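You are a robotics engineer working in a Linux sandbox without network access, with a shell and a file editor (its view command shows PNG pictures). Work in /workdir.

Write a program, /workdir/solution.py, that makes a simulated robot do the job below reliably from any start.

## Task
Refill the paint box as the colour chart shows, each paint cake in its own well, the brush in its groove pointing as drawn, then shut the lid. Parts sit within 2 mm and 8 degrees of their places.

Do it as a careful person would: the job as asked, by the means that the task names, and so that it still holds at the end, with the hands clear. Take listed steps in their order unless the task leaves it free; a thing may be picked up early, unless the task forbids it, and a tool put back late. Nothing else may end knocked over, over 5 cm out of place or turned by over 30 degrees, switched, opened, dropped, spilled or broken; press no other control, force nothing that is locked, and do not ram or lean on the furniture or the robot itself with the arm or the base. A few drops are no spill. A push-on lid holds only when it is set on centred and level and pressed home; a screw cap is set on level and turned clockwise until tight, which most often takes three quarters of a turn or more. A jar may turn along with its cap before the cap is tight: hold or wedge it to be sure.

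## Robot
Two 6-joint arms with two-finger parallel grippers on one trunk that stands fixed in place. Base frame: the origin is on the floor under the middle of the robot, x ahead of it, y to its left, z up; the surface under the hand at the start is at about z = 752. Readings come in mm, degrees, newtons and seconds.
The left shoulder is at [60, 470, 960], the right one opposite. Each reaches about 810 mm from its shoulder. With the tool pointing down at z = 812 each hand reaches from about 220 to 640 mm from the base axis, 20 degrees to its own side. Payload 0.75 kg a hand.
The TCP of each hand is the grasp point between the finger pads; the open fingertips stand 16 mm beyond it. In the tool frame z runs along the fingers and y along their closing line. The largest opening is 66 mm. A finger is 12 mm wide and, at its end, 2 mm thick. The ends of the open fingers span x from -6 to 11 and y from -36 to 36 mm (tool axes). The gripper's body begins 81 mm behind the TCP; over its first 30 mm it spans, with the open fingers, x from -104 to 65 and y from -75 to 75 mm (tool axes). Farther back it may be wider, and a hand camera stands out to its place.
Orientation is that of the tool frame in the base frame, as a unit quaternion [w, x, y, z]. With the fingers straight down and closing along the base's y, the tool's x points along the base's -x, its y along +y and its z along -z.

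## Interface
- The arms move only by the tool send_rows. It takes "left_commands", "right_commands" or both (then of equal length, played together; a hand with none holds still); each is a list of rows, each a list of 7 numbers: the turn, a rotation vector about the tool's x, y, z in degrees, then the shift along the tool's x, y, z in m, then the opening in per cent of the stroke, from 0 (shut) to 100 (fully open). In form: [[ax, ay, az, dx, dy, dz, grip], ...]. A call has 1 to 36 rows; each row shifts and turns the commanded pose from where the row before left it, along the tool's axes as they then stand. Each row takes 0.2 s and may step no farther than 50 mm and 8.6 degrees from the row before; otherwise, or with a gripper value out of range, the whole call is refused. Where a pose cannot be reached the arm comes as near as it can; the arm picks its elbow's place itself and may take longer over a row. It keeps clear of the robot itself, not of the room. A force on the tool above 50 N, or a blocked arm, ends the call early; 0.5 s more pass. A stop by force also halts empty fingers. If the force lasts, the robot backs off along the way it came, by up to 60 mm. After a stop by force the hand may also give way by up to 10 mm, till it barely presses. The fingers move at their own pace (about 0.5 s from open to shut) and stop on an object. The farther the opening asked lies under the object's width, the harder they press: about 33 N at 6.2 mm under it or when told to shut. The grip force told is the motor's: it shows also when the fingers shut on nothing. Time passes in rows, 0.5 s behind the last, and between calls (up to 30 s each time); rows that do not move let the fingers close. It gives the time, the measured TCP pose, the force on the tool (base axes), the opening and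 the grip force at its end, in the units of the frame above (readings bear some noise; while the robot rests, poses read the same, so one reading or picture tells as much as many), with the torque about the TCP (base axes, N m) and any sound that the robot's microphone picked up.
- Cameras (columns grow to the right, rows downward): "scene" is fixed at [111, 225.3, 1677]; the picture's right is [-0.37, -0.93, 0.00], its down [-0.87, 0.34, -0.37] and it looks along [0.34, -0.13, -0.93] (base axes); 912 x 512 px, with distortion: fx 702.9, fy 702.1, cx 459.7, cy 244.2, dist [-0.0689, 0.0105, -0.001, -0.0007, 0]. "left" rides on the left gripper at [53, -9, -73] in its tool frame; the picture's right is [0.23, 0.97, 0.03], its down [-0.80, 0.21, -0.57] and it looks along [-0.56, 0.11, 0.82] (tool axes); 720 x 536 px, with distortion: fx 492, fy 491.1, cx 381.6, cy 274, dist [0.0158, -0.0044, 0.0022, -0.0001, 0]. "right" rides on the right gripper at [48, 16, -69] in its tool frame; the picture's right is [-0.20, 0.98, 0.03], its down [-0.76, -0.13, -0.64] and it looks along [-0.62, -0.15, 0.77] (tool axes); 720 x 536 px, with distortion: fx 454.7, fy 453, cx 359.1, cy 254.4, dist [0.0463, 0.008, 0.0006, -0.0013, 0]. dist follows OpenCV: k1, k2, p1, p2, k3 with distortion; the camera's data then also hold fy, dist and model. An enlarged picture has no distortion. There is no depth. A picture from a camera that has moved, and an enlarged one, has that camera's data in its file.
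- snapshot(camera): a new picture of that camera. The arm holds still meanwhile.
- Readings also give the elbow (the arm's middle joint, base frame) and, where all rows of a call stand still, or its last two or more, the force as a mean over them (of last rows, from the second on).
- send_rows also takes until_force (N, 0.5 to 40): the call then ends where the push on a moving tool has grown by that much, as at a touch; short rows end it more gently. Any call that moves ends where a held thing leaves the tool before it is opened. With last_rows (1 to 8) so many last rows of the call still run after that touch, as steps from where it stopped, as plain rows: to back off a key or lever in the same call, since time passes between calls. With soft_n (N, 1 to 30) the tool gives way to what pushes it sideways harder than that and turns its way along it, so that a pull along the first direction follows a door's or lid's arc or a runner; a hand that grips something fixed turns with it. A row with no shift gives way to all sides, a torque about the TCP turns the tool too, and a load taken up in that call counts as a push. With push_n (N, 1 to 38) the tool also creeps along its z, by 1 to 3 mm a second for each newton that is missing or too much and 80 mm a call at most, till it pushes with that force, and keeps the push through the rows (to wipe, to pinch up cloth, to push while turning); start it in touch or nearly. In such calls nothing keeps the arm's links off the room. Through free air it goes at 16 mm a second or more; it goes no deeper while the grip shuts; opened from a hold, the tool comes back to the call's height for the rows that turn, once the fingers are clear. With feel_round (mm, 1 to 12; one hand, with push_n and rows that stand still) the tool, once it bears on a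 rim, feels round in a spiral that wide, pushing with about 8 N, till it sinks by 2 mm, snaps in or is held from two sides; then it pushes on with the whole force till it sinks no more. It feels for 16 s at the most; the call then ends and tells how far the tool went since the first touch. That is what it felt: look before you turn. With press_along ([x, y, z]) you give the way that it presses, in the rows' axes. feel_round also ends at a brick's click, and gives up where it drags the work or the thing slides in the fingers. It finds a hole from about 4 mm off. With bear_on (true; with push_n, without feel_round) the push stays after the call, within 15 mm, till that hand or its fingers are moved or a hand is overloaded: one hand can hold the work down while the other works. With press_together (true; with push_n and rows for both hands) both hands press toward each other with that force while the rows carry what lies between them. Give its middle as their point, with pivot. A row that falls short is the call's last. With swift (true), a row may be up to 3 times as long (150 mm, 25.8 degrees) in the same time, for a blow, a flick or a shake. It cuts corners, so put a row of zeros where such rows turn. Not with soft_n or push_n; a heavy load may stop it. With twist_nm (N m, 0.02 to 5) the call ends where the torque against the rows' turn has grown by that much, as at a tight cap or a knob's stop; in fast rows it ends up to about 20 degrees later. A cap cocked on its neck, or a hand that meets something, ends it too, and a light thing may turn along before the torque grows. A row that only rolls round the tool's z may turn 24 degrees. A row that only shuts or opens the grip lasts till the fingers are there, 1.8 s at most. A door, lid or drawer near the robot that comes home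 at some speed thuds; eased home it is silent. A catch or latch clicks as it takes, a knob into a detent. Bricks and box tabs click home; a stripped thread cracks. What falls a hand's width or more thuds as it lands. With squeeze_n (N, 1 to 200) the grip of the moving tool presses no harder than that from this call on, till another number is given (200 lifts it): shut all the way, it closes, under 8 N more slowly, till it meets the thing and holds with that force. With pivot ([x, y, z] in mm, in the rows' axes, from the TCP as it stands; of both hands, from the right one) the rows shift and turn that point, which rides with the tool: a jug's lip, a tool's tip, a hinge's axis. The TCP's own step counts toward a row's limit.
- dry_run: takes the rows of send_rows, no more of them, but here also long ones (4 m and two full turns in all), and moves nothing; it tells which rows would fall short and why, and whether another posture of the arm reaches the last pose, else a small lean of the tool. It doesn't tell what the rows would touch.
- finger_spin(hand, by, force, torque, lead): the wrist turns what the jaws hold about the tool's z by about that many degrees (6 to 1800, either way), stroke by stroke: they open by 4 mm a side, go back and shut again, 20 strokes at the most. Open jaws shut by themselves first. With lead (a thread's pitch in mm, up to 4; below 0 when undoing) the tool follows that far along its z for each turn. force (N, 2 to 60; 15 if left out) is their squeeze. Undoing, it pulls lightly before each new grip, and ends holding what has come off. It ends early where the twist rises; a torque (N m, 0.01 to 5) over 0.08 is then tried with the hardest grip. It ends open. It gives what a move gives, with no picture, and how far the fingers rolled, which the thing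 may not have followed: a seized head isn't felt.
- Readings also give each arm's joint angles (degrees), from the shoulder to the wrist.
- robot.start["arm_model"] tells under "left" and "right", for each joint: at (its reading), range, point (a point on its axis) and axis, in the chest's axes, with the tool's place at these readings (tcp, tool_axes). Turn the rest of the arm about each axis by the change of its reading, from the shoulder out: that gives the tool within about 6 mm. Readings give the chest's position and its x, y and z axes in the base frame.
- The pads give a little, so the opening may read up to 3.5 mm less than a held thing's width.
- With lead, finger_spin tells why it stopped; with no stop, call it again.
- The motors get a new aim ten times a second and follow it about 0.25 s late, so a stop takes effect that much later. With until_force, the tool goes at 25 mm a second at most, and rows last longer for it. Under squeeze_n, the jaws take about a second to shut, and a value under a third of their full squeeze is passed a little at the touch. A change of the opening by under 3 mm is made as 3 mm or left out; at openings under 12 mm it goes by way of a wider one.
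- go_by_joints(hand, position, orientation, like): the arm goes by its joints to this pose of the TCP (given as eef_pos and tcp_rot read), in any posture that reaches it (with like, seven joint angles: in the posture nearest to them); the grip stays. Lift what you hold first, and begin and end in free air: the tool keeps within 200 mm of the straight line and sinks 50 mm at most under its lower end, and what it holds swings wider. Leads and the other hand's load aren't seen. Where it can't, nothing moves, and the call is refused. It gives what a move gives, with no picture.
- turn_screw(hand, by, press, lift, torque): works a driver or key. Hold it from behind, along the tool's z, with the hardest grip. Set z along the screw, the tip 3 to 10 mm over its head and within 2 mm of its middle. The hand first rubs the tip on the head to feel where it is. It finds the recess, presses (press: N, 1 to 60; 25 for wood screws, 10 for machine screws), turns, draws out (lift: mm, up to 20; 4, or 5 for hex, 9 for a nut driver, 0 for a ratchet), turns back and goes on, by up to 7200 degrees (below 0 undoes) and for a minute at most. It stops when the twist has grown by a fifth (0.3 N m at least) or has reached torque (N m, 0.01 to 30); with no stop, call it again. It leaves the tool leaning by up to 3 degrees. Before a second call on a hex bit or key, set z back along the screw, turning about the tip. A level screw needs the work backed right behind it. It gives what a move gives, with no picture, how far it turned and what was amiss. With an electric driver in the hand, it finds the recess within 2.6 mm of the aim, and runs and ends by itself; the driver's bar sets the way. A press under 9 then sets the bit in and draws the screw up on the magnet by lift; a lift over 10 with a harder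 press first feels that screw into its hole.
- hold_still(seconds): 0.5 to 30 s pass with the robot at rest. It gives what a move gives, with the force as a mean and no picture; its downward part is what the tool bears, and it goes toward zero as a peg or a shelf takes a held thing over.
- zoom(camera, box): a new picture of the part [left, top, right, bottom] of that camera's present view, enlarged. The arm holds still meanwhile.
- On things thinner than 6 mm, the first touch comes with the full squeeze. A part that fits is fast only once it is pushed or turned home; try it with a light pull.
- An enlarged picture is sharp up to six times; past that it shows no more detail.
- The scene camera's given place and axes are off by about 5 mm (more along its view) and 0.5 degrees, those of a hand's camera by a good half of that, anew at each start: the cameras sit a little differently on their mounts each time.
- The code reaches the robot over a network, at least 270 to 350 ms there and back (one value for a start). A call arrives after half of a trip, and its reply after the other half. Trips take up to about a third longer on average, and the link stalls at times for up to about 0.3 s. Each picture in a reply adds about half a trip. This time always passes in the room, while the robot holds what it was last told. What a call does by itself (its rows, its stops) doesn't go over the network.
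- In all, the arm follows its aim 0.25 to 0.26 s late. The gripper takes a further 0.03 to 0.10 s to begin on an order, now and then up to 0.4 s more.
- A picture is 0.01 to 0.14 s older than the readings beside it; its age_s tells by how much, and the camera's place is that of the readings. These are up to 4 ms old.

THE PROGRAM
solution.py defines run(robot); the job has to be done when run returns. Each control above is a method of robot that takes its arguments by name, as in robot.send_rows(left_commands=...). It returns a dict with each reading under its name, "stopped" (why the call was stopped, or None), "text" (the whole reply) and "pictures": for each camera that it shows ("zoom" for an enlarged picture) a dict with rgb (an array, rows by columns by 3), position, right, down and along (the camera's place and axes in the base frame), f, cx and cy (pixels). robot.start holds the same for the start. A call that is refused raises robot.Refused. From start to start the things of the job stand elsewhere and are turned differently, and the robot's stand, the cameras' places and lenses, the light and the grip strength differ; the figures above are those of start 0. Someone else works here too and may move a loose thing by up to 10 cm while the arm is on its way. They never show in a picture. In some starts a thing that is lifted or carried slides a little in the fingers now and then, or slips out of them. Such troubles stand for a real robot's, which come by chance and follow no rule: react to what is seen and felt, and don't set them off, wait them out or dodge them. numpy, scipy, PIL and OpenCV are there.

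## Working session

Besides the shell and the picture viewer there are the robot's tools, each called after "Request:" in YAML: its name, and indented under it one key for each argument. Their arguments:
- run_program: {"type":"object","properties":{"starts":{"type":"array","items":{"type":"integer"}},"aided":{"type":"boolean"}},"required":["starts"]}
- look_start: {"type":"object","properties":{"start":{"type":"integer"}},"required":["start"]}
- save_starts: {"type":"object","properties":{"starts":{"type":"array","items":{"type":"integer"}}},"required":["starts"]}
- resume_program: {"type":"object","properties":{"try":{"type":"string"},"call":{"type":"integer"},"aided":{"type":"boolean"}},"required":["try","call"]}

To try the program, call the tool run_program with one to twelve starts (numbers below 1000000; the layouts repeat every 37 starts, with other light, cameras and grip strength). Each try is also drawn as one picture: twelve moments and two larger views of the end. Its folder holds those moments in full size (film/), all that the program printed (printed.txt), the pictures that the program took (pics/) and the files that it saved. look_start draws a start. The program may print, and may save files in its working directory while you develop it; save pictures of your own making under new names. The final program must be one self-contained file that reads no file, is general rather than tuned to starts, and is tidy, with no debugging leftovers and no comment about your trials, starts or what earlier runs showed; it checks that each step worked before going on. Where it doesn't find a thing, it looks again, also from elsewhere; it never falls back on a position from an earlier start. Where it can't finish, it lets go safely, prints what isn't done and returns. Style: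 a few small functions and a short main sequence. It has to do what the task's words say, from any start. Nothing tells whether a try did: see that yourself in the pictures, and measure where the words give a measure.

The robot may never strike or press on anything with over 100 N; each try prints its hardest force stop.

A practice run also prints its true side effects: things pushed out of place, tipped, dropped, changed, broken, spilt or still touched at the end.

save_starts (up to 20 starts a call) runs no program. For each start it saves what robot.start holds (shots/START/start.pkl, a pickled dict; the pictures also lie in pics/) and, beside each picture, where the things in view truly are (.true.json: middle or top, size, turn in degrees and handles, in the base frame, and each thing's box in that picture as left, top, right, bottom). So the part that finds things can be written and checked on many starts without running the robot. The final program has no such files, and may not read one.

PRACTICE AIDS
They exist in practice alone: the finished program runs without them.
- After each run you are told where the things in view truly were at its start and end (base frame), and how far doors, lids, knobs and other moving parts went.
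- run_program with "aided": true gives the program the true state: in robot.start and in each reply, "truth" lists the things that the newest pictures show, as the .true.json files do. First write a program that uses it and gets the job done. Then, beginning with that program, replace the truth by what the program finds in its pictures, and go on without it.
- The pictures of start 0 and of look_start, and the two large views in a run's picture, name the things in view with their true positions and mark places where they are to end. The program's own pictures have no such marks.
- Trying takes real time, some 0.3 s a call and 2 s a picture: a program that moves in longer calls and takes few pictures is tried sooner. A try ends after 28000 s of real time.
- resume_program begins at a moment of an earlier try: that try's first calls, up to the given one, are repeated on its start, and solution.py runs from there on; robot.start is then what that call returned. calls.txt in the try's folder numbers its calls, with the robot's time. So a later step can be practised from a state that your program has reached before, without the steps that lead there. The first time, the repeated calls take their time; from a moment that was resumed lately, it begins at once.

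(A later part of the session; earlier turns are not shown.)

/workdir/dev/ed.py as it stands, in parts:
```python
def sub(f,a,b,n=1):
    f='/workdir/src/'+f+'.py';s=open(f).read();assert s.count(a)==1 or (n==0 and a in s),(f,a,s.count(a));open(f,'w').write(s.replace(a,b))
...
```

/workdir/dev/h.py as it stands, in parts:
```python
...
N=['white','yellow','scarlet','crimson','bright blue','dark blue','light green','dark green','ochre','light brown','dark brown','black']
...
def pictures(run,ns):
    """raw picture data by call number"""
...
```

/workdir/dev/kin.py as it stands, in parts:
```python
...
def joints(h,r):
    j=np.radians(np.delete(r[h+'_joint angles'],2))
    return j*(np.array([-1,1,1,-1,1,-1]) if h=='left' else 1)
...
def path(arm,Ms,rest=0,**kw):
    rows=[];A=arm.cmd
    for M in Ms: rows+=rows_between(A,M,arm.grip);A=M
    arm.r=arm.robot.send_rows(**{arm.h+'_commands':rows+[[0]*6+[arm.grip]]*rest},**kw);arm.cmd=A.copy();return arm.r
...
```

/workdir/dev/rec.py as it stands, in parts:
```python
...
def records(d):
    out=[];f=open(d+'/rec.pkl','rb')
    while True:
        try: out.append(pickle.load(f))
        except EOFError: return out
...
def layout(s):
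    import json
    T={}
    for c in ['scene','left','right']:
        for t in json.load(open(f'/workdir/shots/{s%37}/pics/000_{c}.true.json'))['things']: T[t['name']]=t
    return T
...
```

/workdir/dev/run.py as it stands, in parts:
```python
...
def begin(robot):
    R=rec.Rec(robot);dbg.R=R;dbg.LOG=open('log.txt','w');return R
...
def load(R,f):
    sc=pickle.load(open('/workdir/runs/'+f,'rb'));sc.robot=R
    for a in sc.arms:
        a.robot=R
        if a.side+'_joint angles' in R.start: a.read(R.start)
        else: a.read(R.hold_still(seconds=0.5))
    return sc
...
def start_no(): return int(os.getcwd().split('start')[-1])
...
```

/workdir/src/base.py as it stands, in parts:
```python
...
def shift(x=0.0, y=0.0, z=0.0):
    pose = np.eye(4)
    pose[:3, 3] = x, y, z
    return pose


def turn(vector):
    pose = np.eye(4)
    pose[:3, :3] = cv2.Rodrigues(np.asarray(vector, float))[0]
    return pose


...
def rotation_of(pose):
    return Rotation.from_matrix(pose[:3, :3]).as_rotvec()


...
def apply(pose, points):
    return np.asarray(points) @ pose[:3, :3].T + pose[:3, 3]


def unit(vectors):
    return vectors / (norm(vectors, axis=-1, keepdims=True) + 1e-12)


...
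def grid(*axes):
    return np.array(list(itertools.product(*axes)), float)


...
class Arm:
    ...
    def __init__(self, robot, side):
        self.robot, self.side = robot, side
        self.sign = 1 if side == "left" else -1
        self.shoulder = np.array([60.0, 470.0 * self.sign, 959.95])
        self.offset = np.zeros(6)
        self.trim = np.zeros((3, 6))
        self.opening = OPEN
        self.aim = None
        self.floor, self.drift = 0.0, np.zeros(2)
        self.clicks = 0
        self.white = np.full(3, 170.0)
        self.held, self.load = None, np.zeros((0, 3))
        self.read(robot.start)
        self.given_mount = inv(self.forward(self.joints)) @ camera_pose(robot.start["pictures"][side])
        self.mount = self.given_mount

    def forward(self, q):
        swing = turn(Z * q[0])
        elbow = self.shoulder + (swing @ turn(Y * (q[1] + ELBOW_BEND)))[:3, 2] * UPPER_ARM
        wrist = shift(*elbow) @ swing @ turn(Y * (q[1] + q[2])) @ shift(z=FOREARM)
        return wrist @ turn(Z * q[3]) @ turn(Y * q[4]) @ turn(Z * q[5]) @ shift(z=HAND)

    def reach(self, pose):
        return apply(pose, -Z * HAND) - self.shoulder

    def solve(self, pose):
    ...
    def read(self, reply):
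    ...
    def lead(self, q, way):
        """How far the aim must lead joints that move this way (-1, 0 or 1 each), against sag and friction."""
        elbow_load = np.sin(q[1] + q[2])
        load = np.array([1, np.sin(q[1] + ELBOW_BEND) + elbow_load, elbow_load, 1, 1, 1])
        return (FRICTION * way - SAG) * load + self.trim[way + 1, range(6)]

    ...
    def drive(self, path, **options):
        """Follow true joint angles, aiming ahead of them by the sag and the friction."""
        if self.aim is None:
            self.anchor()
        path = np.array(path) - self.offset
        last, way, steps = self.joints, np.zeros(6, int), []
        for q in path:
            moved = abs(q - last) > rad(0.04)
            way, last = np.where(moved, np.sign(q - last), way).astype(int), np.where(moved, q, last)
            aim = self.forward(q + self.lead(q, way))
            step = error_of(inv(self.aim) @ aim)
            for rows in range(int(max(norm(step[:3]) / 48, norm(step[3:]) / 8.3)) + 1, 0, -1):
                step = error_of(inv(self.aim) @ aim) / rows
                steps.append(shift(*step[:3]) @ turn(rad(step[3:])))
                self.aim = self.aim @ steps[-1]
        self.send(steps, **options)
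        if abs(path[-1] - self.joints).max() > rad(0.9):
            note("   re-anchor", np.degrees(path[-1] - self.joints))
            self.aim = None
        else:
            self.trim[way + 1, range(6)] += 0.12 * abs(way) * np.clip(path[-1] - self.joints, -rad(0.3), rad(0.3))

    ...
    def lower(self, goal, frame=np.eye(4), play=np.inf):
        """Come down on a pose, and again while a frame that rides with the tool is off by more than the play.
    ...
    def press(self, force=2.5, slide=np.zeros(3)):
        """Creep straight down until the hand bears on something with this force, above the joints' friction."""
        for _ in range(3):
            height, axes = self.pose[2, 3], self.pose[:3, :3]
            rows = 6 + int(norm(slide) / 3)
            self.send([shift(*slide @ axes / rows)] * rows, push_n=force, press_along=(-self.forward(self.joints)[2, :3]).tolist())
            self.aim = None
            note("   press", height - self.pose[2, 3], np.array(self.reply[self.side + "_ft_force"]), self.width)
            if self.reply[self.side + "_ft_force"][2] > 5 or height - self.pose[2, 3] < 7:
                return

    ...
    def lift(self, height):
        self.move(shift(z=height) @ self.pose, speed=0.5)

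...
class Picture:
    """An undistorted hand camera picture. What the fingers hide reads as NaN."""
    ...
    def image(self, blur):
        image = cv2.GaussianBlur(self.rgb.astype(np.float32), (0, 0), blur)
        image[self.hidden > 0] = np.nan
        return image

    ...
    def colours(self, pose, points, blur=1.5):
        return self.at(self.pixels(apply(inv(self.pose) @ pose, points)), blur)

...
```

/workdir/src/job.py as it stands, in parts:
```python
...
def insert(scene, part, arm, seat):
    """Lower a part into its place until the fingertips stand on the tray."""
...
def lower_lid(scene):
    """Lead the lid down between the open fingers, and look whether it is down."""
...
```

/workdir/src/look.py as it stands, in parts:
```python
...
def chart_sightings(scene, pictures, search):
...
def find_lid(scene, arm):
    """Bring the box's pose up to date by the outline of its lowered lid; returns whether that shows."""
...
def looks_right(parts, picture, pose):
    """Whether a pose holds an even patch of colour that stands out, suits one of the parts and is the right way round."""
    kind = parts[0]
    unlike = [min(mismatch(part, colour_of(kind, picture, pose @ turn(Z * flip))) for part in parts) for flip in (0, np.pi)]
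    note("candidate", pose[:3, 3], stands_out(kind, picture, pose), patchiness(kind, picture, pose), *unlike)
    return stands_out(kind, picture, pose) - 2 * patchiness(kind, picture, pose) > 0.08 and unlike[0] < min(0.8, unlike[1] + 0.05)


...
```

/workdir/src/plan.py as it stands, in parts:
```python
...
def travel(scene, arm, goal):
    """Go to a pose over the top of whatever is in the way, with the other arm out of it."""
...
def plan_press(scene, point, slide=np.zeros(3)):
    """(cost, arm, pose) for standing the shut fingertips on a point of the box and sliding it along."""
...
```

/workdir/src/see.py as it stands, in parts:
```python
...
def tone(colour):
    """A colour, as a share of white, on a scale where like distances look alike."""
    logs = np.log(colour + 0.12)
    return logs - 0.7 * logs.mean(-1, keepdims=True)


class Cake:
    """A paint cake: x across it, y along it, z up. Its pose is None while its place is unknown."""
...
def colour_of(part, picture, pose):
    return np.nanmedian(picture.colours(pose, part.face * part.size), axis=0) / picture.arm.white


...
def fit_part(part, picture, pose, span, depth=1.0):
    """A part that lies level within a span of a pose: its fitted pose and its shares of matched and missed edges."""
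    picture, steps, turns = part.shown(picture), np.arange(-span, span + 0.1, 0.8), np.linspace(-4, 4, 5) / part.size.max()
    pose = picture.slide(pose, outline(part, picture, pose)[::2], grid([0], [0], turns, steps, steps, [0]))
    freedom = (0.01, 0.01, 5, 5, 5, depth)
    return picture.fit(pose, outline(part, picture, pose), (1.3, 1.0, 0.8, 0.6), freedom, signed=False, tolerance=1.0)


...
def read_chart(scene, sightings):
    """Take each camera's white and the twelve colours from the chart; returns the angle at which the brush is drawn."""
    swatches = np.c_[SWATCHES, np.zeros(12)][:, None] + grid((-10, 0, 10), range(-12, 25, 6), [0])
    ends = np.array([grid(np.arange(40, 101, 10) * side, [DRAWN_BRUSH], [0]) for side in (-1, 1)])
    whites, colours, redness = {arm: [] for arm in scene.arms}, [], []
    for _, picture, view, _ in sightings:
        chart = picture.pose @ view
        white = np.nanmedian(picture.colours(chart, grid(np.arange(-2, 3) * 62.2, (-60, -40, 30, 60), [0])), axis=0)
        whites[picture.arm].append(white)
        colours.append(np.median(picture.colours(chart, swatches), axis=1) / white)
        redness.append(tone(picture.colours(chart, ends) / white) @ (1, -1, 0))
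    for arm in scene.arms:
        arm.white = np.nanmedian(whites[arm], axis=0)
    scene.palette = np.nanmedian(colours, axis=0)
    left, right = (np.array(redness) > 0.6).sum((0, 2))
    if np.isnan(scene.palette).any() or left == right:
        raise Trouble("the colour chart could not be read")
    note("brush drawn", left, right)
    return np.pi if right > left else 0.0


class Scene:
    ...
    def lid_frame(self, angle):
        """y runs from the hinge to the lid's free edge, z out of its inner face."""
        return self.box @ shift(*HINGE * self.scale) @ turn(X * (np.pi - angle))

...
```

```bash
cd /workdir; cat > t61.py <<'E'
import sys;sys.path.insert(0,'dev')
from h import *
def trace(run):
    R=[r for r in rec.records('runs/'+run) if not isinstance(r[2],str)]
    class Rb: start=R[0][2]
    A={s:Arm(Rb,s) for s in('left','right')};aim={}
    for n,(name,kw,r) in enumerate(R):
        if name=='go_by_joints':
            s=kw['hand'];P=np.eye(4);P[:3,:3]=Rotation.from_quat(np.roll(kw['orientation'],-1)).as_matrix();P[:3,3]=kw['position'];aim[s]=P;rows=[]
        elif name=='send_rows':
            s='left' if 'left_commands' in kw else 'right';rows=kw[s+'_commands']
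            for row in rows:
                if aim.get(s) is not None: aim[s]=aim[s]@shift(*np.array(row[3:6])*1000)@turn(rad(row[:3]))
            if 'push_n' in kw or r['stopped']: aim[s]=None
        else: continue
        a=A[s];q0=a.joints.copy();a.read(r)
        yield n,s,name,kw,r,rows,q0,a.joints.copy(),(a.solve(aim[s]) if aim.get(s) is not None else None),a
if __name__=='__main__':
    run=sys.argv[1];lo,hi=map(int,sys.argv[2:4])
    for n,s,name,kw,r,rows,q0,q,qa,a in trace(run):
        if lo<=n<=hi: print(n,s[0],name[:4],len(rows),[k for k in kw if k.endswith('_n')],'dq',np.degrees(q-q0)[[0,1,2,4]],'aim-q',None if qa is None else np.degrees(qa-q)[[0,1,2,4]],'z %.1f w %.1f'%(r[s+'_eef_pos'][2],a.width),np.degrees(q)[[1,2]].round())
    for t in sys.argv[4:]:
        sc=pickle.load(open(f'runs/{run}/scene_{t}.pkl','rb'));print(np.degrees(sc.arms[0].trim));print(np.degrees(sc.arms[1].trim))
E
python t61.py 037_start64 245 300 242 355
```

```text
245 l send 10 [] dq [ -1.55   2.58  14.15 -16.84] aim-q [-0.25 -0.59 -0.17 -0.17] z 770.4 w 25.0 [63.00 44.00]
247 l send 7 [] dq [ 0.00  0.64  0.83 -1.49] aim-q [ 0.03 -0.31 -1.01  0.44] z 760.0 w 25.0 [63.00 45.00]
248 l send 6 ['push_n'] dq [ 0.01  0.26 -0.00 -0.48] aim-q None z 757.7 w 25.0 [63.00 45.00]
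250 l go_b 0 [] dq [ 0.01  0.01 -0.08 -0.08] aim-q [-0.01 -1.35 -0.44  0.00] z 758.1 w 25.0 [63.00 45.00]
251 l send 8 [] dq [ 0.23 -0.11 -0.22  0.79] aim-q [ 0.15 -0.46 -0.41 -0.02] z 759.8 w 25.0 [63.00 45.00]
252 l send 8 [] dq [-0.04  0.06  0.16  0.03] aim-q [-0.38 -0.49 -0.69  0.01] z 758.2 w 25.0 [63.00 45.00]
253 l send 8 [] dq [-0.06  0.17 -0.69  0.52] aim-q [-0.34 -0.62 -0.22 -0.37] z 759.9 w 25.0 [64.00 44.00]
254 l send 8 [] dq [-0.03 -0.32  0.52 -0.67] aim-q [-0.32 -0.29 -0.81  0.32] z 761.1 w 25.0 [63.00 45.00]
255 l send 1 [] dq [-0.00 -0.01  0.42 -0.37] aim-q [ 0.00 -1.33 -0.94  0.29] z 759.0 w 25.0 [63.00 45.00]
256 l send 2 ['squeeze_n'] dq [ 0.02  0.03 -0.07  0.31] aim-q [-0.02 -1.36 -0.87 -0.02] z 758.8 w 10.4 [63.00 45.00]
257 l send 1 [] dq [ 0.01 -0.03  0.10 -0.19] aim-q [-0.01 -1.30 -0.62  0.11] z 758.8 w 10.4 [63.00 45.00]
258 l send 2 [] dq [-0.03 -0.02  0.31 -0.42] aim-q [ 0.02 -1.28 -0.93  0.53] z 757.6 w 25.6 [63.00 46.00]
260 l send 8 [] dq [-0.00  0.34 -1.26  1.36] aim-q [-0.02 -0.39 -0.62  0.02] z 760.0 w 25.6 [64.00 44.00]
261 l send 8 [] dq [ 0.00 -0.20  0.19 -0.21] aim-q [-0.03 -0.13 -0.96  0.32] z 761.4 w 25.6 [63.00 45.00]
262 l send 1 [] dq [-0.00  0.01  0.17 -0.23] aim-q [ 0.00 -1.35 -0.69  0.15] z 760.5 w 25.6 [63.00 45.00]
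263 l send 2 ['squeeze_n'] dq [-0.01 -0.00  0.19 -0.11] aim-q [ 0.01 -1.34 -0.88  0.26] z 759.6 w 10.4 [63.00 45.00]
264 l send 1 [] dq [-0.00  0.01  0.00 -0.10] aim-q [ 0.00 -1.35 -0.53  0.02] z 759.6 w 10.4 [63.00 45.00]
265 l send 2 [] dq [ 0.02 -0.04  0.24 -0.24] aim-q [-0.02 -1.31 -0.77  0.26] z 758.8 w 25.6 [63.00 45.00]
267 l send 8 [] dq [-0.08  0.05 -0.41  0.57] aim-q [-0.31 -0.19 -0.99  0.28] z 760.0 w 25.6 [63.00 45.00]
268 l send 8 [] dq [-0.01  0.34 -0.44  0.84] aim-q [-0.02 -0.44 -0.74 -0.43] z 758.1 w 25.6 [64.00 44.00]
269 l send 8 [] dq [-0.01 -0.15 -0.37 -0.15] aim-q [-0.01 -0.19 -0.71 -0.13] z 762.1 w 25.6 [64.00 44.00]
270 l send 8 [] dq [ 0.00  0.09  0.25 -0.35] aim-q [-0.02 -0.22 -1.02  0.21] z 760.0 w 25.6 [64.00 44.00]
271 l send 8 [] dq [-0.01  0.03 -0.31  0.08] aim-q [-0.01 -0.22 -0.81  0.19] z 761.4 w 25.6 [64.00 44.00]
272 l send 1 [] dq [ 0.00  0.01  0.03 -0.07] aim-q [-0.00 -1.36 -0.56 -0.01] z 761.1 w 25.6 [64.00 44.00]
273 l send 2 ['squeeze_n'] dq [ 0.01 -0.24  0.78 -0.51] aim-q [-0.01 -1.12 -1.33  0.50] z 759.6 w 10.4 [63.00 45.00]
274 l send 1 [] dq [ 0.02 -0.06  0.15 -0.17] aim-q [-0.02 -1.28 -0.67  0.09] z 759.6 w 10.4 [63.00 45.00]
275 l send 2 [] dq [-0.00 -0.06  0.29 -0.18] aim-q [-0.02 -1.22 -0.97  0.27] z 758.6 w 25.6 [63.00 45.00]
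277 l send 8 [] dq [-0.04  0.63 -1.35  1.35] aim-q [-0.39 -0.28 -1.09 -0.11] z 758.3 w 25.6 [64.00 44.00]
278 l send 8 [] dq [-0.17 -0.27 -0.14 -0.31] aim-q [-0.25  0.11 -1.32  0.38] z 762.4 w 25.6 [64.00 44.00]
279 l send 8 [] dq [ 0.19  0.38 -0.13  0.33] aim-q [ 0.15 -0.20 -1.27  0.09] z 758.5 w 25.6 [64.00 44.00]
280 l send 8 [] dq [-0.06  0.02 -0.05  0.04] aim-q [-0.39 -0.15 -1.44  0.17] z 758.5 w 25.6 [64.00 44.00]
281 l send 8 [] dq [-0.03  0.26 -0.56  0.56] aim-q [-0.38 -0.35 -1.07 -0.26] z 758.4 w 25.6 [64.00 43.00]
282 l send 8 [] dq [-0.05 -0.22 -0.29 -0.18] aim-q [-0.35 -0.09 -0.97 -0.01] z 762.9 w 25.6 [64.00 43.00]
283 l send 8 [] dq [-0.03  0.01  0.30 -0.40] aim-q [-0.00 -0.08 -1.27  0.35] z 761.4 w 25.6 [64.00 43.00]
284 l send 1 [] dq [-0.00  0.01  0.51 -0.29] aim-q [ 0.00 -1.35 -1.03  0.21] z 758.5 w 25.6 [64.00 44.00]
285 l send 2 ['squeeze_n'] dq [ 0.02  0.00 -0.00 -0.10] aim-q [-0.01 -1.35 -1.03  0.32] z 758.7 w 10.4 [64.00 44.00]
286 l send 1 [] dq [-0.01 -0.03  0.17 -0.16] aim-q [ 0.01 -1.32 -0.70  0.08] z 758.1 w 10.4 [64.00 44.00]
287 l send 2 [] dq [ 0.09 -0.07  0.18 -0.29] aim-q [-0.08 -1.24 -0.88  0.37] z 758.1 w 25.4 [64.00 44.00]
289 l send 8 [] dq [-0.13 -0.23 -0.19  0.52] aim-q [-0.29  0.06 -1.34  0.41] z 761.4 w 25.6 [64.00 44.00]
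290 l send 1 [] dq [ 0.01  0.04  0.62 -0.50] aim-q [-0.01 -1.39 -1.15  0.42] z 757.6 w 25.6 [64.00 44.00]
291 l send 2 ['squeeze_n'] dq [-0.06 -0.19  0.30 -0.10] aim-q [ 0.05 -1.20 -1.45  0.52] z 758.0 w 10.4 [64.00 45.00]
292 l send 1 [] dq [-0.01 -0.22  0.52 -0.57] aim-q [ 0.01 -1.12 -1.05  0.49] z 757.9 w 10.4 [63.00 45.00]
293 l send 2 [] dq [ 0.11 -0.05  0.07 -0.01] aim-q [-0.10 -1.07 -1.12  0.49] z 758.0 w 25.2 [63.00 45.00]
295 l send 8 [] dq [-0.16  0.79 -1.84  1.72] aim-q [-0.37 -0.16 -1.33  0.11] z 758.5 w 25.6 [64.00 43.00]
296 l send 8 [] dq [-0.05  0.19 -0.54  0.41] aim-q [-0.33 -0.26 -1.09 -0.13] z 759.1 w 25.6 [64.00 43.00]
297 l send 8 [] dq [ 0.00 -0.19 -0.06 -0.21] aim-q [-0.02 -0.02 -1.23  0.16] z 761.9 w 25.6 [64.00 43.00]
298 l send 1 [] dq [ 0.00  0.02  0.68 -0.43] aim-q [-0.00 -1.37 -1.21  0.35] z 757.9 w 25.6 [64.00 43.00]
299 l send 2 ['squeeze_n'] dq [-0.11 -0.03  0.01  0.12] aim-q [ 0.11 -1.34 -1.21  0.23] z 758.0 w 10.4 [64.00 43.00]
300 l send 1 [] dq [-0.01 -0.19  0.47 -0.54] aim-q [ 0.01 -1.16 -0.99  0.46] z 757.8 w 10.4 [64.00 44.00]
[[ 0.07  0.01  0.09 -0.06  0.07 -0.05]
 [ 0.00  0.00  0.00  0.00  0.00  0.00]
 [-0.03 -0.03 -0.11  0.05  0.15 -0.11]]
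[[ 0.10 -0.01 -0.02 -0.06  0.06  0.24]
 [ 0.00  0.00  0.00  0.00  0.00  0.00]
 [ 0.00 -0.10 -0.22  0.14  0.08 -0.06]]
[[ 0.04  0.13  0.02 -0.14  0.15 -0.06]
 [ 0.00  0.00  0.00  0.00  0.00  0.00]
 [-0.07  0.23 -0.76 -0.02  0.18 -0.02]]
[[ 0.09 -0.00  0.10 -0.03  0.02  0.16]
 [ 0.00  0.00  0.00  0.00  0.00  0.00]
 [-0.01 -0.12 -0.10  0.23  0.02 -0.05]]
```

```bash
cd /workdir; cat > t62.py <<'E'
from t61 import *
D=[]
for d in sorted(glob.glob('runs/03[267]*')):
    L=[]
    for n,s,name,kw,r,rows,q0,q,qa,a in trace(d[5:]):
        if qa is not None and len(rows) in(1,2) :
            L.append([np.degrees(q[2]),*np.degrees(qa-q-a.lead(q,np.zeros(6,int)))[[1,2,4]],(a.forward(q)-a.forward(q0))[2,3],s=='left',len(rows),np.degrees(q[4])])
            if d.endswith('037_start64') and n in(273,290): print(r['text'][:900])
    L=np.array(L);D.append(L);m=L[:,0]<55
    print(d[5:],'far',m.sum(),L[m,1:5].mean(0),L[m,1:5].std(0),'near',L[~m,1:5].mean(0),L[~m,1:5].std(0))
D=np.vstack(D)
for lo in range(20,130,7):
    m=(D[:,0]>=lo)&(D[:,0]<lo+7)
    if m.any(): print(lo,m.sum(),D[m,1:5].mean(0),D[m,1:5].std(0))
E
python t62.py
```

```text
032_start13 far 7 [-0.01 -0.01  0.01 -0.44] [0.06 0.21 0.25 0.62] near [-0.05  0.02  0.05 -0.10] [0.15 0.09 0.20 0.50]
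032_start17 far 8 [ 0.01 -0.03  0.29 -0.26] [0.06 0.09 0.16 0.29] near [ 0.02  0.01  0.03 -0.02] [0.12 0.13 0.19 0.34]
032_start18 far 11 [-0.01 -0.02  0.13 -0.21] [0.03 0.07 0.15 0.29] near [0.01 0.01 0.10 0.04] [0.03 0.07 0.18 0.30]
032_start20 far 20 [-0.02  0.01  0.03 -0.25] [0.04 0.14 0.27 0.76] near [-0.04  0.01  0.01  0.07] [0.20 0.09 0.17 0.39]
032_start21 far 8 [ 0.01 -0.08  0.11 -0.25] [0.05 0.12 0.23 0.23] near [0.02 0.04 0.06 0.06] [0.10 0.08 0.20 0.40]
032_start23 far 5 [-0.02  0.11 -0.07  0.50] [0.04 0.08 0.19 0.39] near [ 0.01 -0.01  0.03  0.11] [0.04 0.07 0.14 0.45]
032_start25 far 17 [-0.01  0.06 -0.03 -0.16] [0.06 0.24 0.37 0.87] near [ 0.01  0.02  0.03 -0.07] [0.21 0.16 0.20 1.27]
032_start6 far 12 [-0.03 -0.00  0.14 -0.19] [0.05 0.05 0.22 0.49] near [0.01 0.02 0.07 0.02] [0.09 0.07 0.14 0.52]
036_start10 far 64 [-0.15  0.06  0.01  0.00] [0.38 0.24 0.24 0.64] near [-0.06  0.06 -0.07 -0.03] [0.20 0.11 0.21 0.28]
036_start14 far 70 [ 0.04  0.05  0.03 -0.13] [0.16 0.24 0.25 0.71] near [-0.05  0.04 -0.01 -0.09] [0.28 0.14 0.21 0.42]
036_start16 far 64 [ 0.04 -0.03  0.09 -0.06] [0.16 0.31 0.30 0.89] near [ 0.01 -0.01  0.09 -0.01] [0.09 0.05 0.13 0.26]
036_start27 far 53 [-0.03 -0.06  0.07 -0.28] [0.18 0.19 0.25 0.53] near [ 0.00  0.00  0.10 -0.05] [0.02 0.07 0.18 0.25]
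036_start30 far 37 [ 0.01 -0.11  0.15 -0.32] [0.04 0.20 0.30 0.97] near [0.00 0.01 0.05 0.03] [0.07 0.05 0.16 0.24]
036_start32 far 26 [-0.07 -0.03  0.05 -0.22] [0.23 0.14 0.29 0.55] near [-0.02  0.02  0.12  0.02] [0.12 0.10 0.18 0.21]
036_start35 far 19 [-0.12 -0.03  0.06 -0.00] [0.39 0.24 0.27 0.46] near [-0.02  0.01  0.06 -0.01] [0.14 0.11 0.20 0.23]
036_start36 far 21 [ 0.02 -0.01  0.14 -0.05] [0.11 0.21 0.25 0.73] near [ 0.01 -0.00  0.08  0.02] [0.02 0.07 0.21 0.20]
037_start10 far 84 [-0.05  0.00  0.08 -0.10] [0.28 0.23 0.24 0.76] near [-0.01  0.05 -0.01 -0.02] [0.02 0.12 0.18 0.20]
037_start47 far 79 [-0.01  0.03  0.05 -0.21] [0.25 0.25 0.26 0.72] near [-0.01  0.06 -0.01 -0.05] [0.03 0.15 0.19 0.25]
clock: 540.4
left_eef_pos: [446.6, -45.5, 759.6]
left_tcp_rot: [0.114, 0.797, -0.577, 0.137]
left_ft_force: [6.3, -8.0, -0.4]
left_mean force: [4.66, -5.9, -0.65]
left_torque: [0.1, 0.03, 0.01]
left_grip_width: 10.4
left_finger_force: 22.2
left_joint angles: [50.5, 63.5, 0.0, 44.8, 10.6, 53.4, 153.7]
left_elbow: [248.1, 241.9, 1041.1]
right_eef_pos: [297.1, -469.9, 1019.0]
right_tcp_rot: [-0.003, -0.016, 1.0, 0.003]
right_ft_force: [0.1, 0.4, -2.7]
right_mean force: [0.59, 0.65, -2.89]
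right_torque: [0.01, -0.07, -0.09]
right_grip_width: 0.0
right_finger_force: 25.8
right_joint angles: [-0.2, -22.3, 0.0, 120.2, 0.3, 82.4, -2.0]
right_elbow: [1.1, -470.1, 1260.0]
left joints allow a turn about the tool's z of: [330.0, -20.0]
chest position: [-0.0, 0.1, 960.1]
chest axes: [[1.0, 0.0, 0.0001], [0.0, 1.0, 0.0], [-0.0001, 0.0, 1.0]]
clock: 569.5
left_eef_pos: [445.6, -46.4, 757.6]
left_tcp_rot: [0.112, 0.798, -0.577, 0.137]
left_ft_force: [4.5, -6.2, -2.0]
left_torque: [0.03, 0.07, 0.01]
left_grip_width: 25.6
left_finger_force: 0.0
left_joint angles: [50.7, 63.9, 0.0, 44.3, 10.3, 53.6, 154.1]
left_elbow: [247.0, 241.0, 1039.0]
right_eef_pos: [297.2, -469.9, 1019.1]
right_tcp_rot: [-0.003, -0.016, 1.0, 0.003]
right_ft_force: [0.3, 0.4, -3.8]
right_torque: [0.03, -0.07, -0.04]
right_grip_width: 0.0
right_finger_force: 25.4
right_joint angles: [-0.2, -22.3, 0.0, 120.2, 0.3, 82.4, -2.0]
right_elbow: [1.1, -470.1, 1260.0]
left joints allow a turn about the tool's z of: [330.0, -20.0]
chest position: [-0.0, 0.1, 960.1]
chest axes: [[1.0, 0.0, 0.0], [0.0, 1.0, 0.0], [0.0, 0.0, 1.0]]
037_start64 far 146 [ 0.02 -0.21  0.21 -0.51] [0.08 0.24 0.22 0.85] near [0.00 0.00 0.08 0.04] [0.11 0.06 0.14 0.19]
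037_start72 far 20 [-0.10 -0.01  0.12 -0.18] [0.29 0.24 0.28 0.68] near [-0.05  0.03  0.02 -0.03] [0.21 0.15 0.17 0.23]
27 12 [ 0.19 -0.25  0.16 -0.54] [0.26 0.41 0.43 1.59]
34 71 [-0.10  0.01  0.05 -0.17] [0.35 0.20 0.26 0.81]
41 372 [-0.04 -0.06  0.12 -0.22] [0.24 0.28 0.28 0.82]
48 316 [ 0.01 -0.02  0.07 -0.20] [0.10 0.20 0.24 0.61]
55 174 [-0.04  0.04  0.01 -0.11] [0.20 0.15 0.22 0.44]
62 145 [-0.02  0.03  0.00 -0.07] [0.13 0.13 0.20 0.34]
69 218 [-0.03  0.02  0.07 -0.02] [0.16 0.11 0.21 0.28]
76 108 [-0.03  0.03  0.01 -0.05] [0.17 0.07 0.20 0.78]
83 120 [0.01 0.01 0.06 0.04] [0.06 0.09 0.15 0.35]
90 114 [0.01 0.00 0.04 0.04] [0.11 0.09 0.15 0.19]
97 119 [0.01 0.02 0.08 0.08] [0.06 0.08 0.15 0.27]
104 83 [0.03 0.00 0.08 0.08] [0.10 0.09 0.18 0.17]
111 90 [ 0.01  0.02  0.05 -0.00] [0.11 0.07 0.15 0.24]
118 26 [-0.00 -0.04  0.09  0.09] [0.05 0.14 0.16 0.12]
125 33 [0.01 0.01 0.11 0.10] [0.04 0.06 0.16 0.32]
```

```bash
cd /workdir; ls runs/*/scene_found.pkl | wc -l; ls -d runs/0[01]* | sed 's/_start.*//' | uniq -c | tr '\n' ' '; cat > t63.py <<'E'
import sys;sys.path.insert(0,'dev')
from h import *
dbg.note=lambda *a:None
OUT={}
sw = np.c_[SWATCHES, np.zeros(12)][:, None] + grid((-10, 0, 10), range(-12, 25, 6), [0])
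for f in sorted(glob.glob('runs/*/scene_found.pkl')):
    run=f.split('/')[1]
    try:
        sc=pickle.load(open(f,'rb'));s=int(run.split('start')[1])
        n=[int(l.split()[0]) for l in open(f'runs/{run}/log.txt') if 'SAVED found' in l][0]
        P=pictures(run,set(range(n)))
    except Exception as e: print(run,e);continue
    pics=[]
    for k,(c,data,mv,T) in P.items():
        a=sc.arms[c=='right'];a.width=mv[c+'_grip_width'];pics.append(Picture(a,data))
    ch=[]
    for _,p,view,m in chart_sightings(sc,pics,False):
        chart=p.pose@view;white=np.nanmedian(p.colours(chart, grid(np.arange(-2, 3) * 62.2, (-60, -40, 30, 60), [0])), axis=0)
        ch.append((p.arm.side,white,np.median(p.colours(chart,sw),axis=1)))
    t=rec.layout(s);ck=[];K=Cake(sc,0)
    for i in range(12):
        q=t.get(N[i]+' paint cake')
        if not q: continue
        place=shift(*q['centre'][:2],sc.table+3.7)@turn(Z*rad(q['yaw']));k=0
        for p in pics[::-1]:
            sight=p.pose[:3,3]-place[:3,3]
            if k<3 and np.isfinite(p.colours(place, grid((-25, 0, 25), (-25, 0, 25), [0]))).all() and norm(sight)<300 and unit(sight)[2]>.9:
                pose,m,_=fit_part(K,p,place,14)
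                if m>.45: ck.append((i,p.arm.side,colour_of(K,p,pose)*p.arm.white));k+=1
    OUT[run]=(ch,ck);Picture.image.cache_clear()
    print(run,len(ch),len(ck),len({c[0] for c in ck}),flush=True)
pickle.dump(OUT,open('colours.pkl','wb'))
E
time python t63.py 2>&1 | tr '\n' ';'
```

```text
58
      1 runs/002       1 runs/004       1 runs/005       1 runs/006       1 runs/008       1 runs/009       8 runs/010       3 runs/011       1 runs/012       4 runs/013       8 runs/014       1 runs/015       1 runs/016       1 runs/017       3 runs/018       1 runs/019 015_start34 14 19 12;018_start0 12 20 11;018_start29 15 16 10;018_start7 16 17 10;021_start0 12 21 11;021_start29 15 16 11;021_start3 13 19 12;021_start5 16 19 11;021_start7 15 12 9;021_start8 10 13 11;025_start0 12 19 11;025_start12 15 15 10;025_start20 14 14 12;025_start29 14 17 12;025_start3 13 18 12;025_start5 16 20 11;025_start7 15 18 9;025_start8 10 16 11;026_start0 12 1 1;026_start12 15 0 0;026_start20 14 1 1;026_start29 14 0 0;026_start5 16 0 0;026_start8 10 0 0;027_start11 13 16 11;027_start12 15 14 10;027_start2 12 22 12;027_start20 14 12 11;027_start24 12 20 12;027_start31 16 17 12;027_start4 10 17 12;027_start6 10 15 11;027_start8 10 16 12;027_start9 11 15 12;031_start0 12 19 11;031_start11 13 15 11;031_start20 14 12 11;031_start8 11 12 10;032_start13 14 14 11;032_start17 13 12 11;032_start18 13 17 10;032_start20 14 13 12;032_start21 12 25 12;032_start23 13 19 12;032_start25 15 19 11;032_start6 11 16 12;036_start10 13 17 12;036_start14 15 20 12;036_start16 16 22 11;036_start27 13 14 12;036_start30 9 16 12;036_start32 17 15 12;036_start35 15 13 11;036_start36 14 18 12;037_start10 13 20 12;037_start47 14 17 11;037_start64 13 17 11;037_start72 15 14 12;
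real	2m37.473s
user	2m41.552s
sys	0m3.526s
```

```bash
cd /workdir; cat > t64.py <<'E'
import sys;sys.path.insert(0,'dev')
from h import *
O=pickle.load(open('colours.pkl','rb'));O={k.split('start')[1]:v for k,v in O.items() if len(v[1])>8};print(len(O))
def T0(c): l=np.log(c+.12);return l-.7*l.mean(-1,keepdims=True)
def mk(a,b,k):
    def T(c): l=np.log(c+a+b*c.mean(-1,keepdims=True));return l-k*l.mean(-1,keepdims=True)
    return T
def ev(T,own,g=1.1,v=False):
    mis=[];mar=[];near=[]
    for s,(ch,ck) in O.items():
        W={c:np.nanmedian([w for d,w,_ in ch if d==c],0) for c in('left','right')}
        allp=np.nanmedian([x/w for d,w,x in ch],0)
        pal={c:np.nanmedian([x/w for d,w,x in ch if d==c],0) for c in W}
        pal={c:np.where(np.isnan(p),allp,p) if own else allp for c,p in pal.items()}
        C=np.array([norm(T(x/W[c])-T(g*pal[c]),axis=1) for i,c,x in ck]);I=np.array([i for i,_,_ in ck])
        for a in range(len(ck)):
            mis.append((C[a,I[a]],s,N[I[a]]));near.append(C[a].argmin()!=I[a])
            for b in range(a):
                i,j=I[a],I[b]
                if i!=j: gap=norm(T(g*allp[i])-T(g*allp[j]));mar.append(((C[a,j]**2+C[b,i]**2-C[a,i]**2-C[b,j]**2)/(2*gap**2),s,N[i]+'/'+N[j]))
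    mis.sort(reverse=True);mar.sort()
    print('own',own,'mis pct',np.percentile([m[0] for m in mis],(50,90,99,100)),'nearest wrong',sum(near),len(near),'margins',np.array([m[0] for m in mar[:40:4]]))
    if v: print([('%.2f'%m[0],*m[1:]) for m in mis[:8]]);print([('%.2f'%m[0],*m[1:]) for m in mar[:10]])
ev(T0,0,v=1);ev(T0,1,v=1)
for a,b,k in[(.1,.3,.7),(.05,.5,.8),(0,1,.85),(.05,.5,.7),(.1,.6,.8),(.1,.6,.7)]:
    print(a,b,k);ev(mk(a,b,k),0);ev(mk(a,b,k),1)
E
python t64.py
```

```text
33
own 0 mis pct [0.12 0.29 0.54 0.88] nearest wrong 21 564 margins [0.46 0.59 0.63 0.66 0.71 0.72 0.75 0.76 0.77 0.78]
[('0.88', '64', 'yellow'), ('0.65', '13', 'yellow'), ('0.58', '13', 'yellow'), ('0.58', '9', 'yellow'), ('0.57', '18', 'yellow'), ('0.54', '25', 'yellow'), ('0.54', '25', 'yellow'), ('0.53', '25', 'yellow')]
[('0.46', '5', 'crimson/scarlet'), ('0.56', '2', 'light brown/scarlet'), ('0.57', '5', 'dark brown/scarlet'), ('0.58', '2', 'dark brown/light brown'), ('0.59', '2', 'crimson/scarlet'), ('0.59', '2', 'light brown/scarlet'), ('0.60', '2', 'light brown/scarlet'), ('0.60', '5', 'dark brown/scarlet'), ('0.63', '2', 'light brown/scarlet'), ('0.65', '2', 'dark brown/scarlet')]
own 1 mis pct [0.12 0.28 0.56 0.83] nearest wrong 15 564 margins [0.17 0.55 0.58 0.58 0.60 0.62 0.64 0.65 0.66 0.67]
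[('0.83', '16', 'yellow'), ('0.78', '16', 'yellow'), ('0.72', '72', 'yellow'), ('0.61', '72', 'yellow'), ('0.57', '16', 'scarlet'), ('0.57', '16', 'scarlet'), ('0.56', '16', 'scarlet'), ('0.56', '13', 'yellow')]
[('0.17', '2', 'crimson/scarlet'), ('0.34', '2', 'light brown/scarlet'), ('0.39', '5', 'crimson/scarlet'), ('0.41', '2', 'crimson/scarlet'), ('0.55', '5', 'dark brown/scarlet'), ('0.56', '72', 'crimson/scarlet'), ('0.56', '2', 'light brown/scarlet'), ('0.56', '47', 'light green/yellow'), ('0.58', '5', 'dark brown/scarlet'), ('0.58', '47', 'yellow/white')]
0.1 0.3 0.7
own 0 mis pct [0.11 0.21 0.34 0.43] nearest wrong 16 564 margins [0.51 0.63 0.67 0.69 0.73 0.75 0.77 0.78 0.79 0.80]
own 1 mis pct [0.11 0.21 0.35 0.42] nearest wrong 14 564 margins [0.23 0.59 0.63 0.66 0.68 0.69 0.70 0.72 0.72 0.73]
0.05 0.5 0.8
own 0 mis pct [0.09 0.19 0.30 0.37] nearest wrong 28 564 margins [0.48 0.62 0.65 0.68 0.71 0.72 0.74 0.76 0.77 0.78]
own 1 mis pct [0.09 0.19 0.31 0.35] nearest wrong 20 564 margins [0.22 0.55 0.60 0.65 0.67 0.68 0.68 0.70 0.70 0.71]
0 1 0.85
own 0 mis pct [0.07 0.15 0.22 0.28] nearest wrong 30 564 margins [0.50 0.60 0.64 0.68 0.71 0.72 0.74 0.76 0.77 0.77]
own 1 mis pct [0.07 0.15 0.22 0.25] nearest wrong 24 564 margins [0.24 0.53 0.61 0.66 0.67 0.68 0.69 0.70 0.71 0.72]
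0.05 0.5 0.7
own 0 mis pct [0.11 0.20 0.30 0.40] nearest wrong 16 564 margins [0.54 0.63 0.67 0.70 0.72 0.74 0.76 0.78 0.78 0.79]
own 1 mis pct [0.11 0.20 0.33 0.35] nearest wrong 13 564 margins [0.24 0.59 0.65 0.66 0.68 0.69 0.69 0.70 0.72 0.74]
0.1 0.6 0.8
own 0 mis pct [0.08 0.17 0.25 0.31] nearest wrong 20 564 margins [0.51 0.64 0.66 0.70 0.73 0.75 0.77 0.78 0.79 0.79]
own 1 mis pct [0.08 0.16 0.26 0.30] nearest wrong 19 564 margins [0.26 0.59 0.63 0.68 0.69 0.70 0.70 0.72 0.73 0.74]
0.1 0.6 0.7
own 0 mis pct [0.10 0.18 0.25 0.34] nearest wrong 15 564 margins [0.57 0.66 0.70 0.73 0.74 0.75 0.78 0.79 0.80 0.82]
own 1 mis pct [0.10 0.18 0.27 0.30] nearest wrong 13 564 margins [0.29 0.63 0.66 0.69 0.70 0.71 0.72 0.73 0.74 0.74]
```

```bash
cd /workdir; cat > t65.py <<'E'
from t61 import *
for d in ['037_start72','036_start30','036_start36','032_start6']:
    L=[]
    for n,s,name,kw,r,rows,q0,q,qa,a in trace(d):
        if qa is not None and s=='left' and q[2]>rad(70):
            P=a.forward(q);J=np.array([np.r_[(a.forward(q+e)-P)[:3,3]/1000,rotation_of(a.forward(q+e)@inv(P))]/1e-4 for e in np.eye(6)*1e-4])
            tau=J@np.r_[r[s+'_ft_force'],r[s+'_torque']];L.append(np.r_[tau,q+a.lead(q,np.zeros(6,int))-qa])
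    L=np.array(L);L=L[(abs(L[:,6:])<.03).all(1)]
    print(d,len(L),'K',np.array([np.polyfit(L[:,6+j],L[:,j],1)[0] for j in range(6)]),np.array([1/np.polyfit(L[:,j],L[:,6+j],1)[0] for j in range(6)]))
E
python t65.py; cat dev/drv_lid.py
```

```text
037_start72 237 K [ 32.61  79.09 112.64  -5.75  26.25   3.89] [ 275.67  141.30  299.19 -286.73  985.27   23.42]
036_start30 308 K [ 21.35  77.87 153.44   1.79  18.64   3.37] [ 294.44  168.18  250.06  333.52 1342.70   21.41]
036_start36 296 K [ 34.76  70.42 128.55   6.78  48.78   4.39] [185.26 121.50 408.15 157.89 558.10  26.46]
032_start6 274 K [ 35.45  84.32 145.26   2.81  16.06   2.27] [ 165.20  145.94  238.77  228.13 1597.32   32.15]
import sys;sys.path[:0]=['/workdir/src','/workdir/dev']
from run import *
def run(robot):
    R=begin(robot);sc=Scene(R);survey(sc);R.hold_still(seconds=.5);save(sc,'found')
    try: lower_lid(sc);latch_lid(sc)
    except Trouble as e: print(e)
```

```bash
cd /workdir; cp -r src dev/src_037; cat dev/ed.py; cat > /tmp/e.py <<'E'
import sys;sys.path.insert(0,'dev')
from ed import *
sub('see','logs = np.log(colour + 0.12)\n    return logs - 0.7','logs = np.log(colour + 0.6 * colour.mean(-1, keepdims=True) + 0.1)\n    return logs - 0.7')
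sub('see','redness.append(tone(picture.colours(chart, ends) / white) @ (1, -1, 0))','redness.append(np.log(picture.colours(chart, ends) / white + 0.12) @ (1, -1, 0))')
sub('look','min(0.8, unlike[1] + 0.05)','min(0.6, unlike[1] + 0.04)')
sub('base','self.trim = np.zeros((3, 6))','self.trim = np.zeros((2, 6))')
sub('base','* load + self.trim[way + 1, range(6)]','* load + self.trim[0] + self.trim[1] * way')
sub('base','self.trim[way + 1, range(6)] += 0.12 * abs(way) * np.clip','self.trim += 0.06 * np.array([abs(way), way]) * np.clip')
sub('base','rows = 6 + int(norm(slide) / 3)','rows = 6 + int((norm(slide) + force) / 3)')
E
python /tmp/e.py; python - <<'E'
s=open('/workdir/dev/run.py').read()
s=s.replace("        a.robot=R\n","        a.robot=R\n        if len(a.trim)==3: a.trim=np.array([a.trim[2]+a.trim[0],a.trim[2]-a.trim[0]])/2\n")
open('/workdir/dev/run.py','w').write(s)
E
cat > solution.py <<'E'
import sys;sys.path[:0]=['/workdir/src','/workdir/dev']
from run import *
def run(robot):
    R=begin(robot);scene=load(R,'037_start47/scene_full.pkl');lower_lid(scene)
    for force,distance,k in ((16,74,.7),(26,76,.7),(38,78,.7),(38,78,1.0),(26,78,1.0),(38,78,.4)):
        _, arm, pose = plan_press(scene, apply(scene.lid_frame(0), np.array([0, distance, -5.7]) * scene.scale))
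        arm.opening = 0
        travel(scene, arm, shift(z=30) @ pose)
        arm.lower(shift(z=7) @ pose);arm.press();p0=arm.pose;u=np.r_[unit(arm.reach(pose)[:2]),0]
        with contextlib.suppress(Trouble): arm.press(force,-k*force*u)
        F=np.array(arm.reply[arm.side+'_ft_force']);d=(arm.pose-p0)[:3,3];b=scene.box
        t='%d k%.1f Frad %.1f Fz %.1f drad %.1f dz %.1f tilt %.2f reach %.0f clicks %d %s'%(force,k,F@u,F[2],d@u,d[2],pose[:3,2]@u,norm(arm.reach(pose)),arm.clicks,arm.reply['stopped'])
        arm.lift(40);arm.opening = OPEN;find_lid(scene,arm);print(t,'box %.1f'%((scene.box-b)[:3,3]@u))
E
```

```text
def sub(f,a,b,n=1):
    f='/workdir/src/'+f+'.py';s=open(f).read();assert s.count(a)==1 or (n==0 and a in s),(f,a,s.count(a));open(f,'w').write(s.replace(a,b))
def between(f,a,b,new):
    f='/workdir/src/'+f+'.py';s=open(f).read();i=s.index(a);j=s.index(b,i) if b else len(s);open(f,'w').write(s[:i]+new+s[j:])
```

Request:
resume_program:
  try: "037_start47"
  call: 851
  aided: true

```text
start 47: the program ran to its end; ended at 1815 s after 58 calls; force stops 0; side effects: none; picture: runs/038_start47/film.png
truly, at the start (base frame, mm): watercolour paint box middle [539.0, 110.0, 757.0], turned -114.0 degrees; light green paint cake middle [492.0, -142.0, 752.0], turned 54.0 degrees; white paint cake middle [377.0, -154.0, 752.0], turned 12.0 degrees; dark green paint cake middle [431.0, -56.0, 752.0], turned 174.0 degrees; yellow paint cake middle [495.0, -99.0, 752.0], turned 24.0 degrees; ochre paint cake middle [517.0, -207.0, 752.0], turned -59.0 degrees; scarlet paint cake middle [471.0, -41.0, 752.0], turned 152.0 degrees; light brown paint cake middle [360.0, -207.0, 752.0], turned 174.0 degrees; crimson paint cake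 middle [469.0, -218.0, 752.0], turned -107.0 degrees; dark brown paint cake middle [447.0, -114.0, 752.0], turned 88.0 degrees; bright blue paint cake middle [518.0, -44.0, 752.0], turned 104.0 degrees; black paint cake middle [415.0, -213.0, 752.0], turned 45.0 degrees; dark blue paint cake middle [516.0, -281.0, 752.0], turned -86.0 degrees; pocket paintbrush middle [537.0, 235.0, 751.0], turned 147.0 degrees; paint box lid middle [472.0, 139.0, 803.0], turned to 122.0 degrees (shut 0.0, open 122.0); colour chart middle [694.0, 30.0, 884.0], turned -103.0 degrees
truly, at the end (base frame, mm): watercolour paint box middle [594.0, 61.0, 757.0], turned -99.0 degrees; paint box lid middle [596.0, 61.0, 770.0], turned to -0.0 degrees (shut 0.0, open 122.0); colour chart middle [720.0, 22.0, 884.0], turned -100.0 degrees; sponge middle [593.0, -447.0, 767.0]; rinsing bowl middle [597.0, -602.0, 778.0], turned -62.0 degrees; pencil middle [835.0, 304.0, 753.0], turned -16.0 degrees
truly, parts that move: paint box lid turns from 0 (shut) to 122 (open) degrees: 122 at the start, -0 to 122 on the way, -0 at the end
16 k0.7 Frad 11.8 Fz 14.5 drad 4.2 dz -1.2 tilt 0.33 reach 569 clicks 0 None box 6.2
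26 k0.7 Frad 10.3 Fz 26.5 drad 8.3 dz -3.4 tilt 0.37 reach 574 clicks 1 None box 11.5
38 k0.7 Frad 28.3 Fz 30.5 drad 20.5 dz -1.6 tilt 0.46 reach 560 clicks 1 None box 24.0
38 k1.0 Frad 14.5 Fz 31.9 drad 6.3 dz -1.2 tilt 0.58 reach 563 clicks 1 None box 12.5
26 k1.0 Frad 4.2 Fz 15.8 drad 3.6 dz -0.5 tilt 0.46 reach 595 clicks 1 None box 2.1
38 k0.4 Frad 6.5 Fz 10.9 drad 1.1 dz -0.4 tilt 0.46 reach 597 clicks 1 None box 0.2
```

```bash
cd /workdir; cat > t66.py <<'E'
from t61 import *
for d in sys.argv[1:]:
    for n,s,name,kw,r,rows,q0,q,qa,a in trace(d):
        if kw.get('push_n',0)>3:
            P=a.forward(q);J=np.array([np.r_[(a.forward(q+e)-P)[:3,3]/1000,rotation_of(a.forward(q+e)@inv(P))]/1e-4 for e in np.eye(6)*1e-4])
            print(n,kw['push_n'],len(rows),'tau',J@np.r_[r[s+'_ft_force'],r[s+'_torque']],'dq',np.degrees(q-q0),np.array(r[s+'_ft_force']),np.array(r[s+'_torque']))
E
sed -i 's/class Rb: start=R\[0\]\[2\]/class Rb: start=R[0][2] if len(R[0][2]["pictures"])==3 and "left_eef_pos" in R[0][2] else pickle.load(open("shots\/0\/start.pkl","rb"))/' t61.py; python t66.py 038_start47 037_start47 032_start6
cat > solution.py <<'E'
import sys;sys.path[:0]=['/workdir/src','/workdir/dev']
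from run import *
def run(robot):
    R=begin(robot);scene=load(R,'037_start%d/scene_full.pkl'%start_no());lower_lid(scene)
    for k in (1.2,.8):
        _, arm, pose = plan_press(scene, apply(scene.lid_frame(0), np.array([0, 77, -5.7]) * scene.scale))
        arm.opening = 0
        travel(scene, arm, shift(z=30) @ pose)
        arm.lower(shift(z=7) @ pose);arm.press();p0=arm.pose;u=np.r_[unit(arm.reach(pose)[:2]),0]
        for force in (8,14,20,26,32,38):
            with contextlib.suppress(Trouble): arm.press(force,-k*6*u)
            F=np.array(arm.reply[arm.side+'_ft_force']);d=(arm.pose-p0)[:3,3];b=scene.box
            print('%d k%.1f Frad %.1f Fz %.1f drad %.1f dz %.1f tilt %.2f reach %.0f clicks %d %s'%(force,k,F@u,F[2],d@u,d[2],pose[:3,2]@u,norm(arm.reach(pose)),arm.clicks,arm.reply['stopped']))
        arm.lift(40);arm.opening = OPEN;find_lid(scene,arm);print('box %.1f'%((scene.box-b)[:3,3]@u))
E
```

```text
14 16 15 tau [  1.19 -11.23  -8.54  -0.42  -3.21  -0.08] dq [ 0.10 -1.22  3.64 -1.80 -5.66  2.00] [10.50 -5.50 14.50] [0.00 0.09 0.05]
22 26 20 tau [  0.42 -19.02 -12.67   0.48  -4.10   0.02] dq [ -0.01  -1.83   6.20   0.90 -10.42  -1.50] [ 8.70 -5.60 26.50] [ 0.04  0.19 -0.05]
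30 38 27 tau [  0.98 -25.68 -20.18  -1.94  -7.10  -0.02] dq [ -0.39   0.18   4.20  -9.50 -13.80   9.60] [ 23.70 -15.40  30.50] [-0.25  0.04 -0.14]
38 38 31 tau [ -1.89 -24.47 -16.97   2.00  -3.64  -0.05] dq [ -0.05  -1.30   7.65  22.00 -11.84 -23.00] [  9.70 -10.90  31.90] [-0.07 -0.14  0.06]
46 26 23 tau [ -1.34 -11.43  -6.90   1.33  -1.63   0.04] dq [-0.02 -0.94  3.01  2.82 -3.75 -3.10] [ 2.00 -4.00 15.80] [0.12 0.18 0.05]
54 38 23 tau [-2.14 -8.45 -5.47  0.83 -1.82  0.03] dq [-0.07 -0.63  1.86  1.59 -1.83 -1.70] [ 3.00 -6.20 10.90] [0.10 0.15 0.05]
864 16 6 tau [-0.32 -8.04 -2.25 -0.40  1.08 -0.08] dq [-0.01  0.97 -0.09 -0.80 -2.48  0.70] [-9.20  6.10 15.90] [0.02 0.13 0.05]
872 28 6 tau [ 0.36 -9.97 -3.46  0.50  0.82  0.02] dq [ 0.02  1.40 -0.52  1.10 -3.52 -1.10] [-8.70  7.30 18.50] [ 0.05  0.08 -0.01]
879 38 6 tau [  0.17 -10.99  -3.96   0.22   0.98   0.03] dq [ 0.02  1.03 -0.36  0.31 -3.53 -0.20] [-10.10   7.90  20.20] [ 0.14  0.27 -0.03]
888 38 6 tau [  0.58 -10.54  -3.77   0.63   0.57  -0.02] dq [ 0.00  1.88 -1.53  1.50 -2.82 -1.30] [-10.00   8.50  19.00] [0.04 0.05 0.04]
895 38 6 tau [  0.62 -11.90  -4.72   1.39   1.21   0.07] dq [-0.05  2.29 -3.03  2.30 -1.84 -1.70] [-10.90   9.30  21.00] [0.11 0.14 0.01]
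676 16 6 tau [-0.52 -6.86 -1.80 -0.06  1.17  0.11] dq [ 0.03  0.65  0.11  0.11 -0.91 -0.10] [-4.70  3.20 19.80] [ 0.08  0.21 -0.10]
683 28 6 tau [  0.49 -10.80  -1.42   0.17   3.13   0.09] dq [ 0.01  0.82  0.05  0.10 -0.38  0.00] [-7.80  9.60 34.10] [ 0.45  0.73 -0.06]
690 38 6 tau [ -0.48 -14.82  -2.13  -0.08   3.90   0.16] dq [ 0.01  1.11  0.33  0.20 -1.85 -0.30] [-12.40  11.10  46.10] [ 0.49  0.84 -0.13]
```

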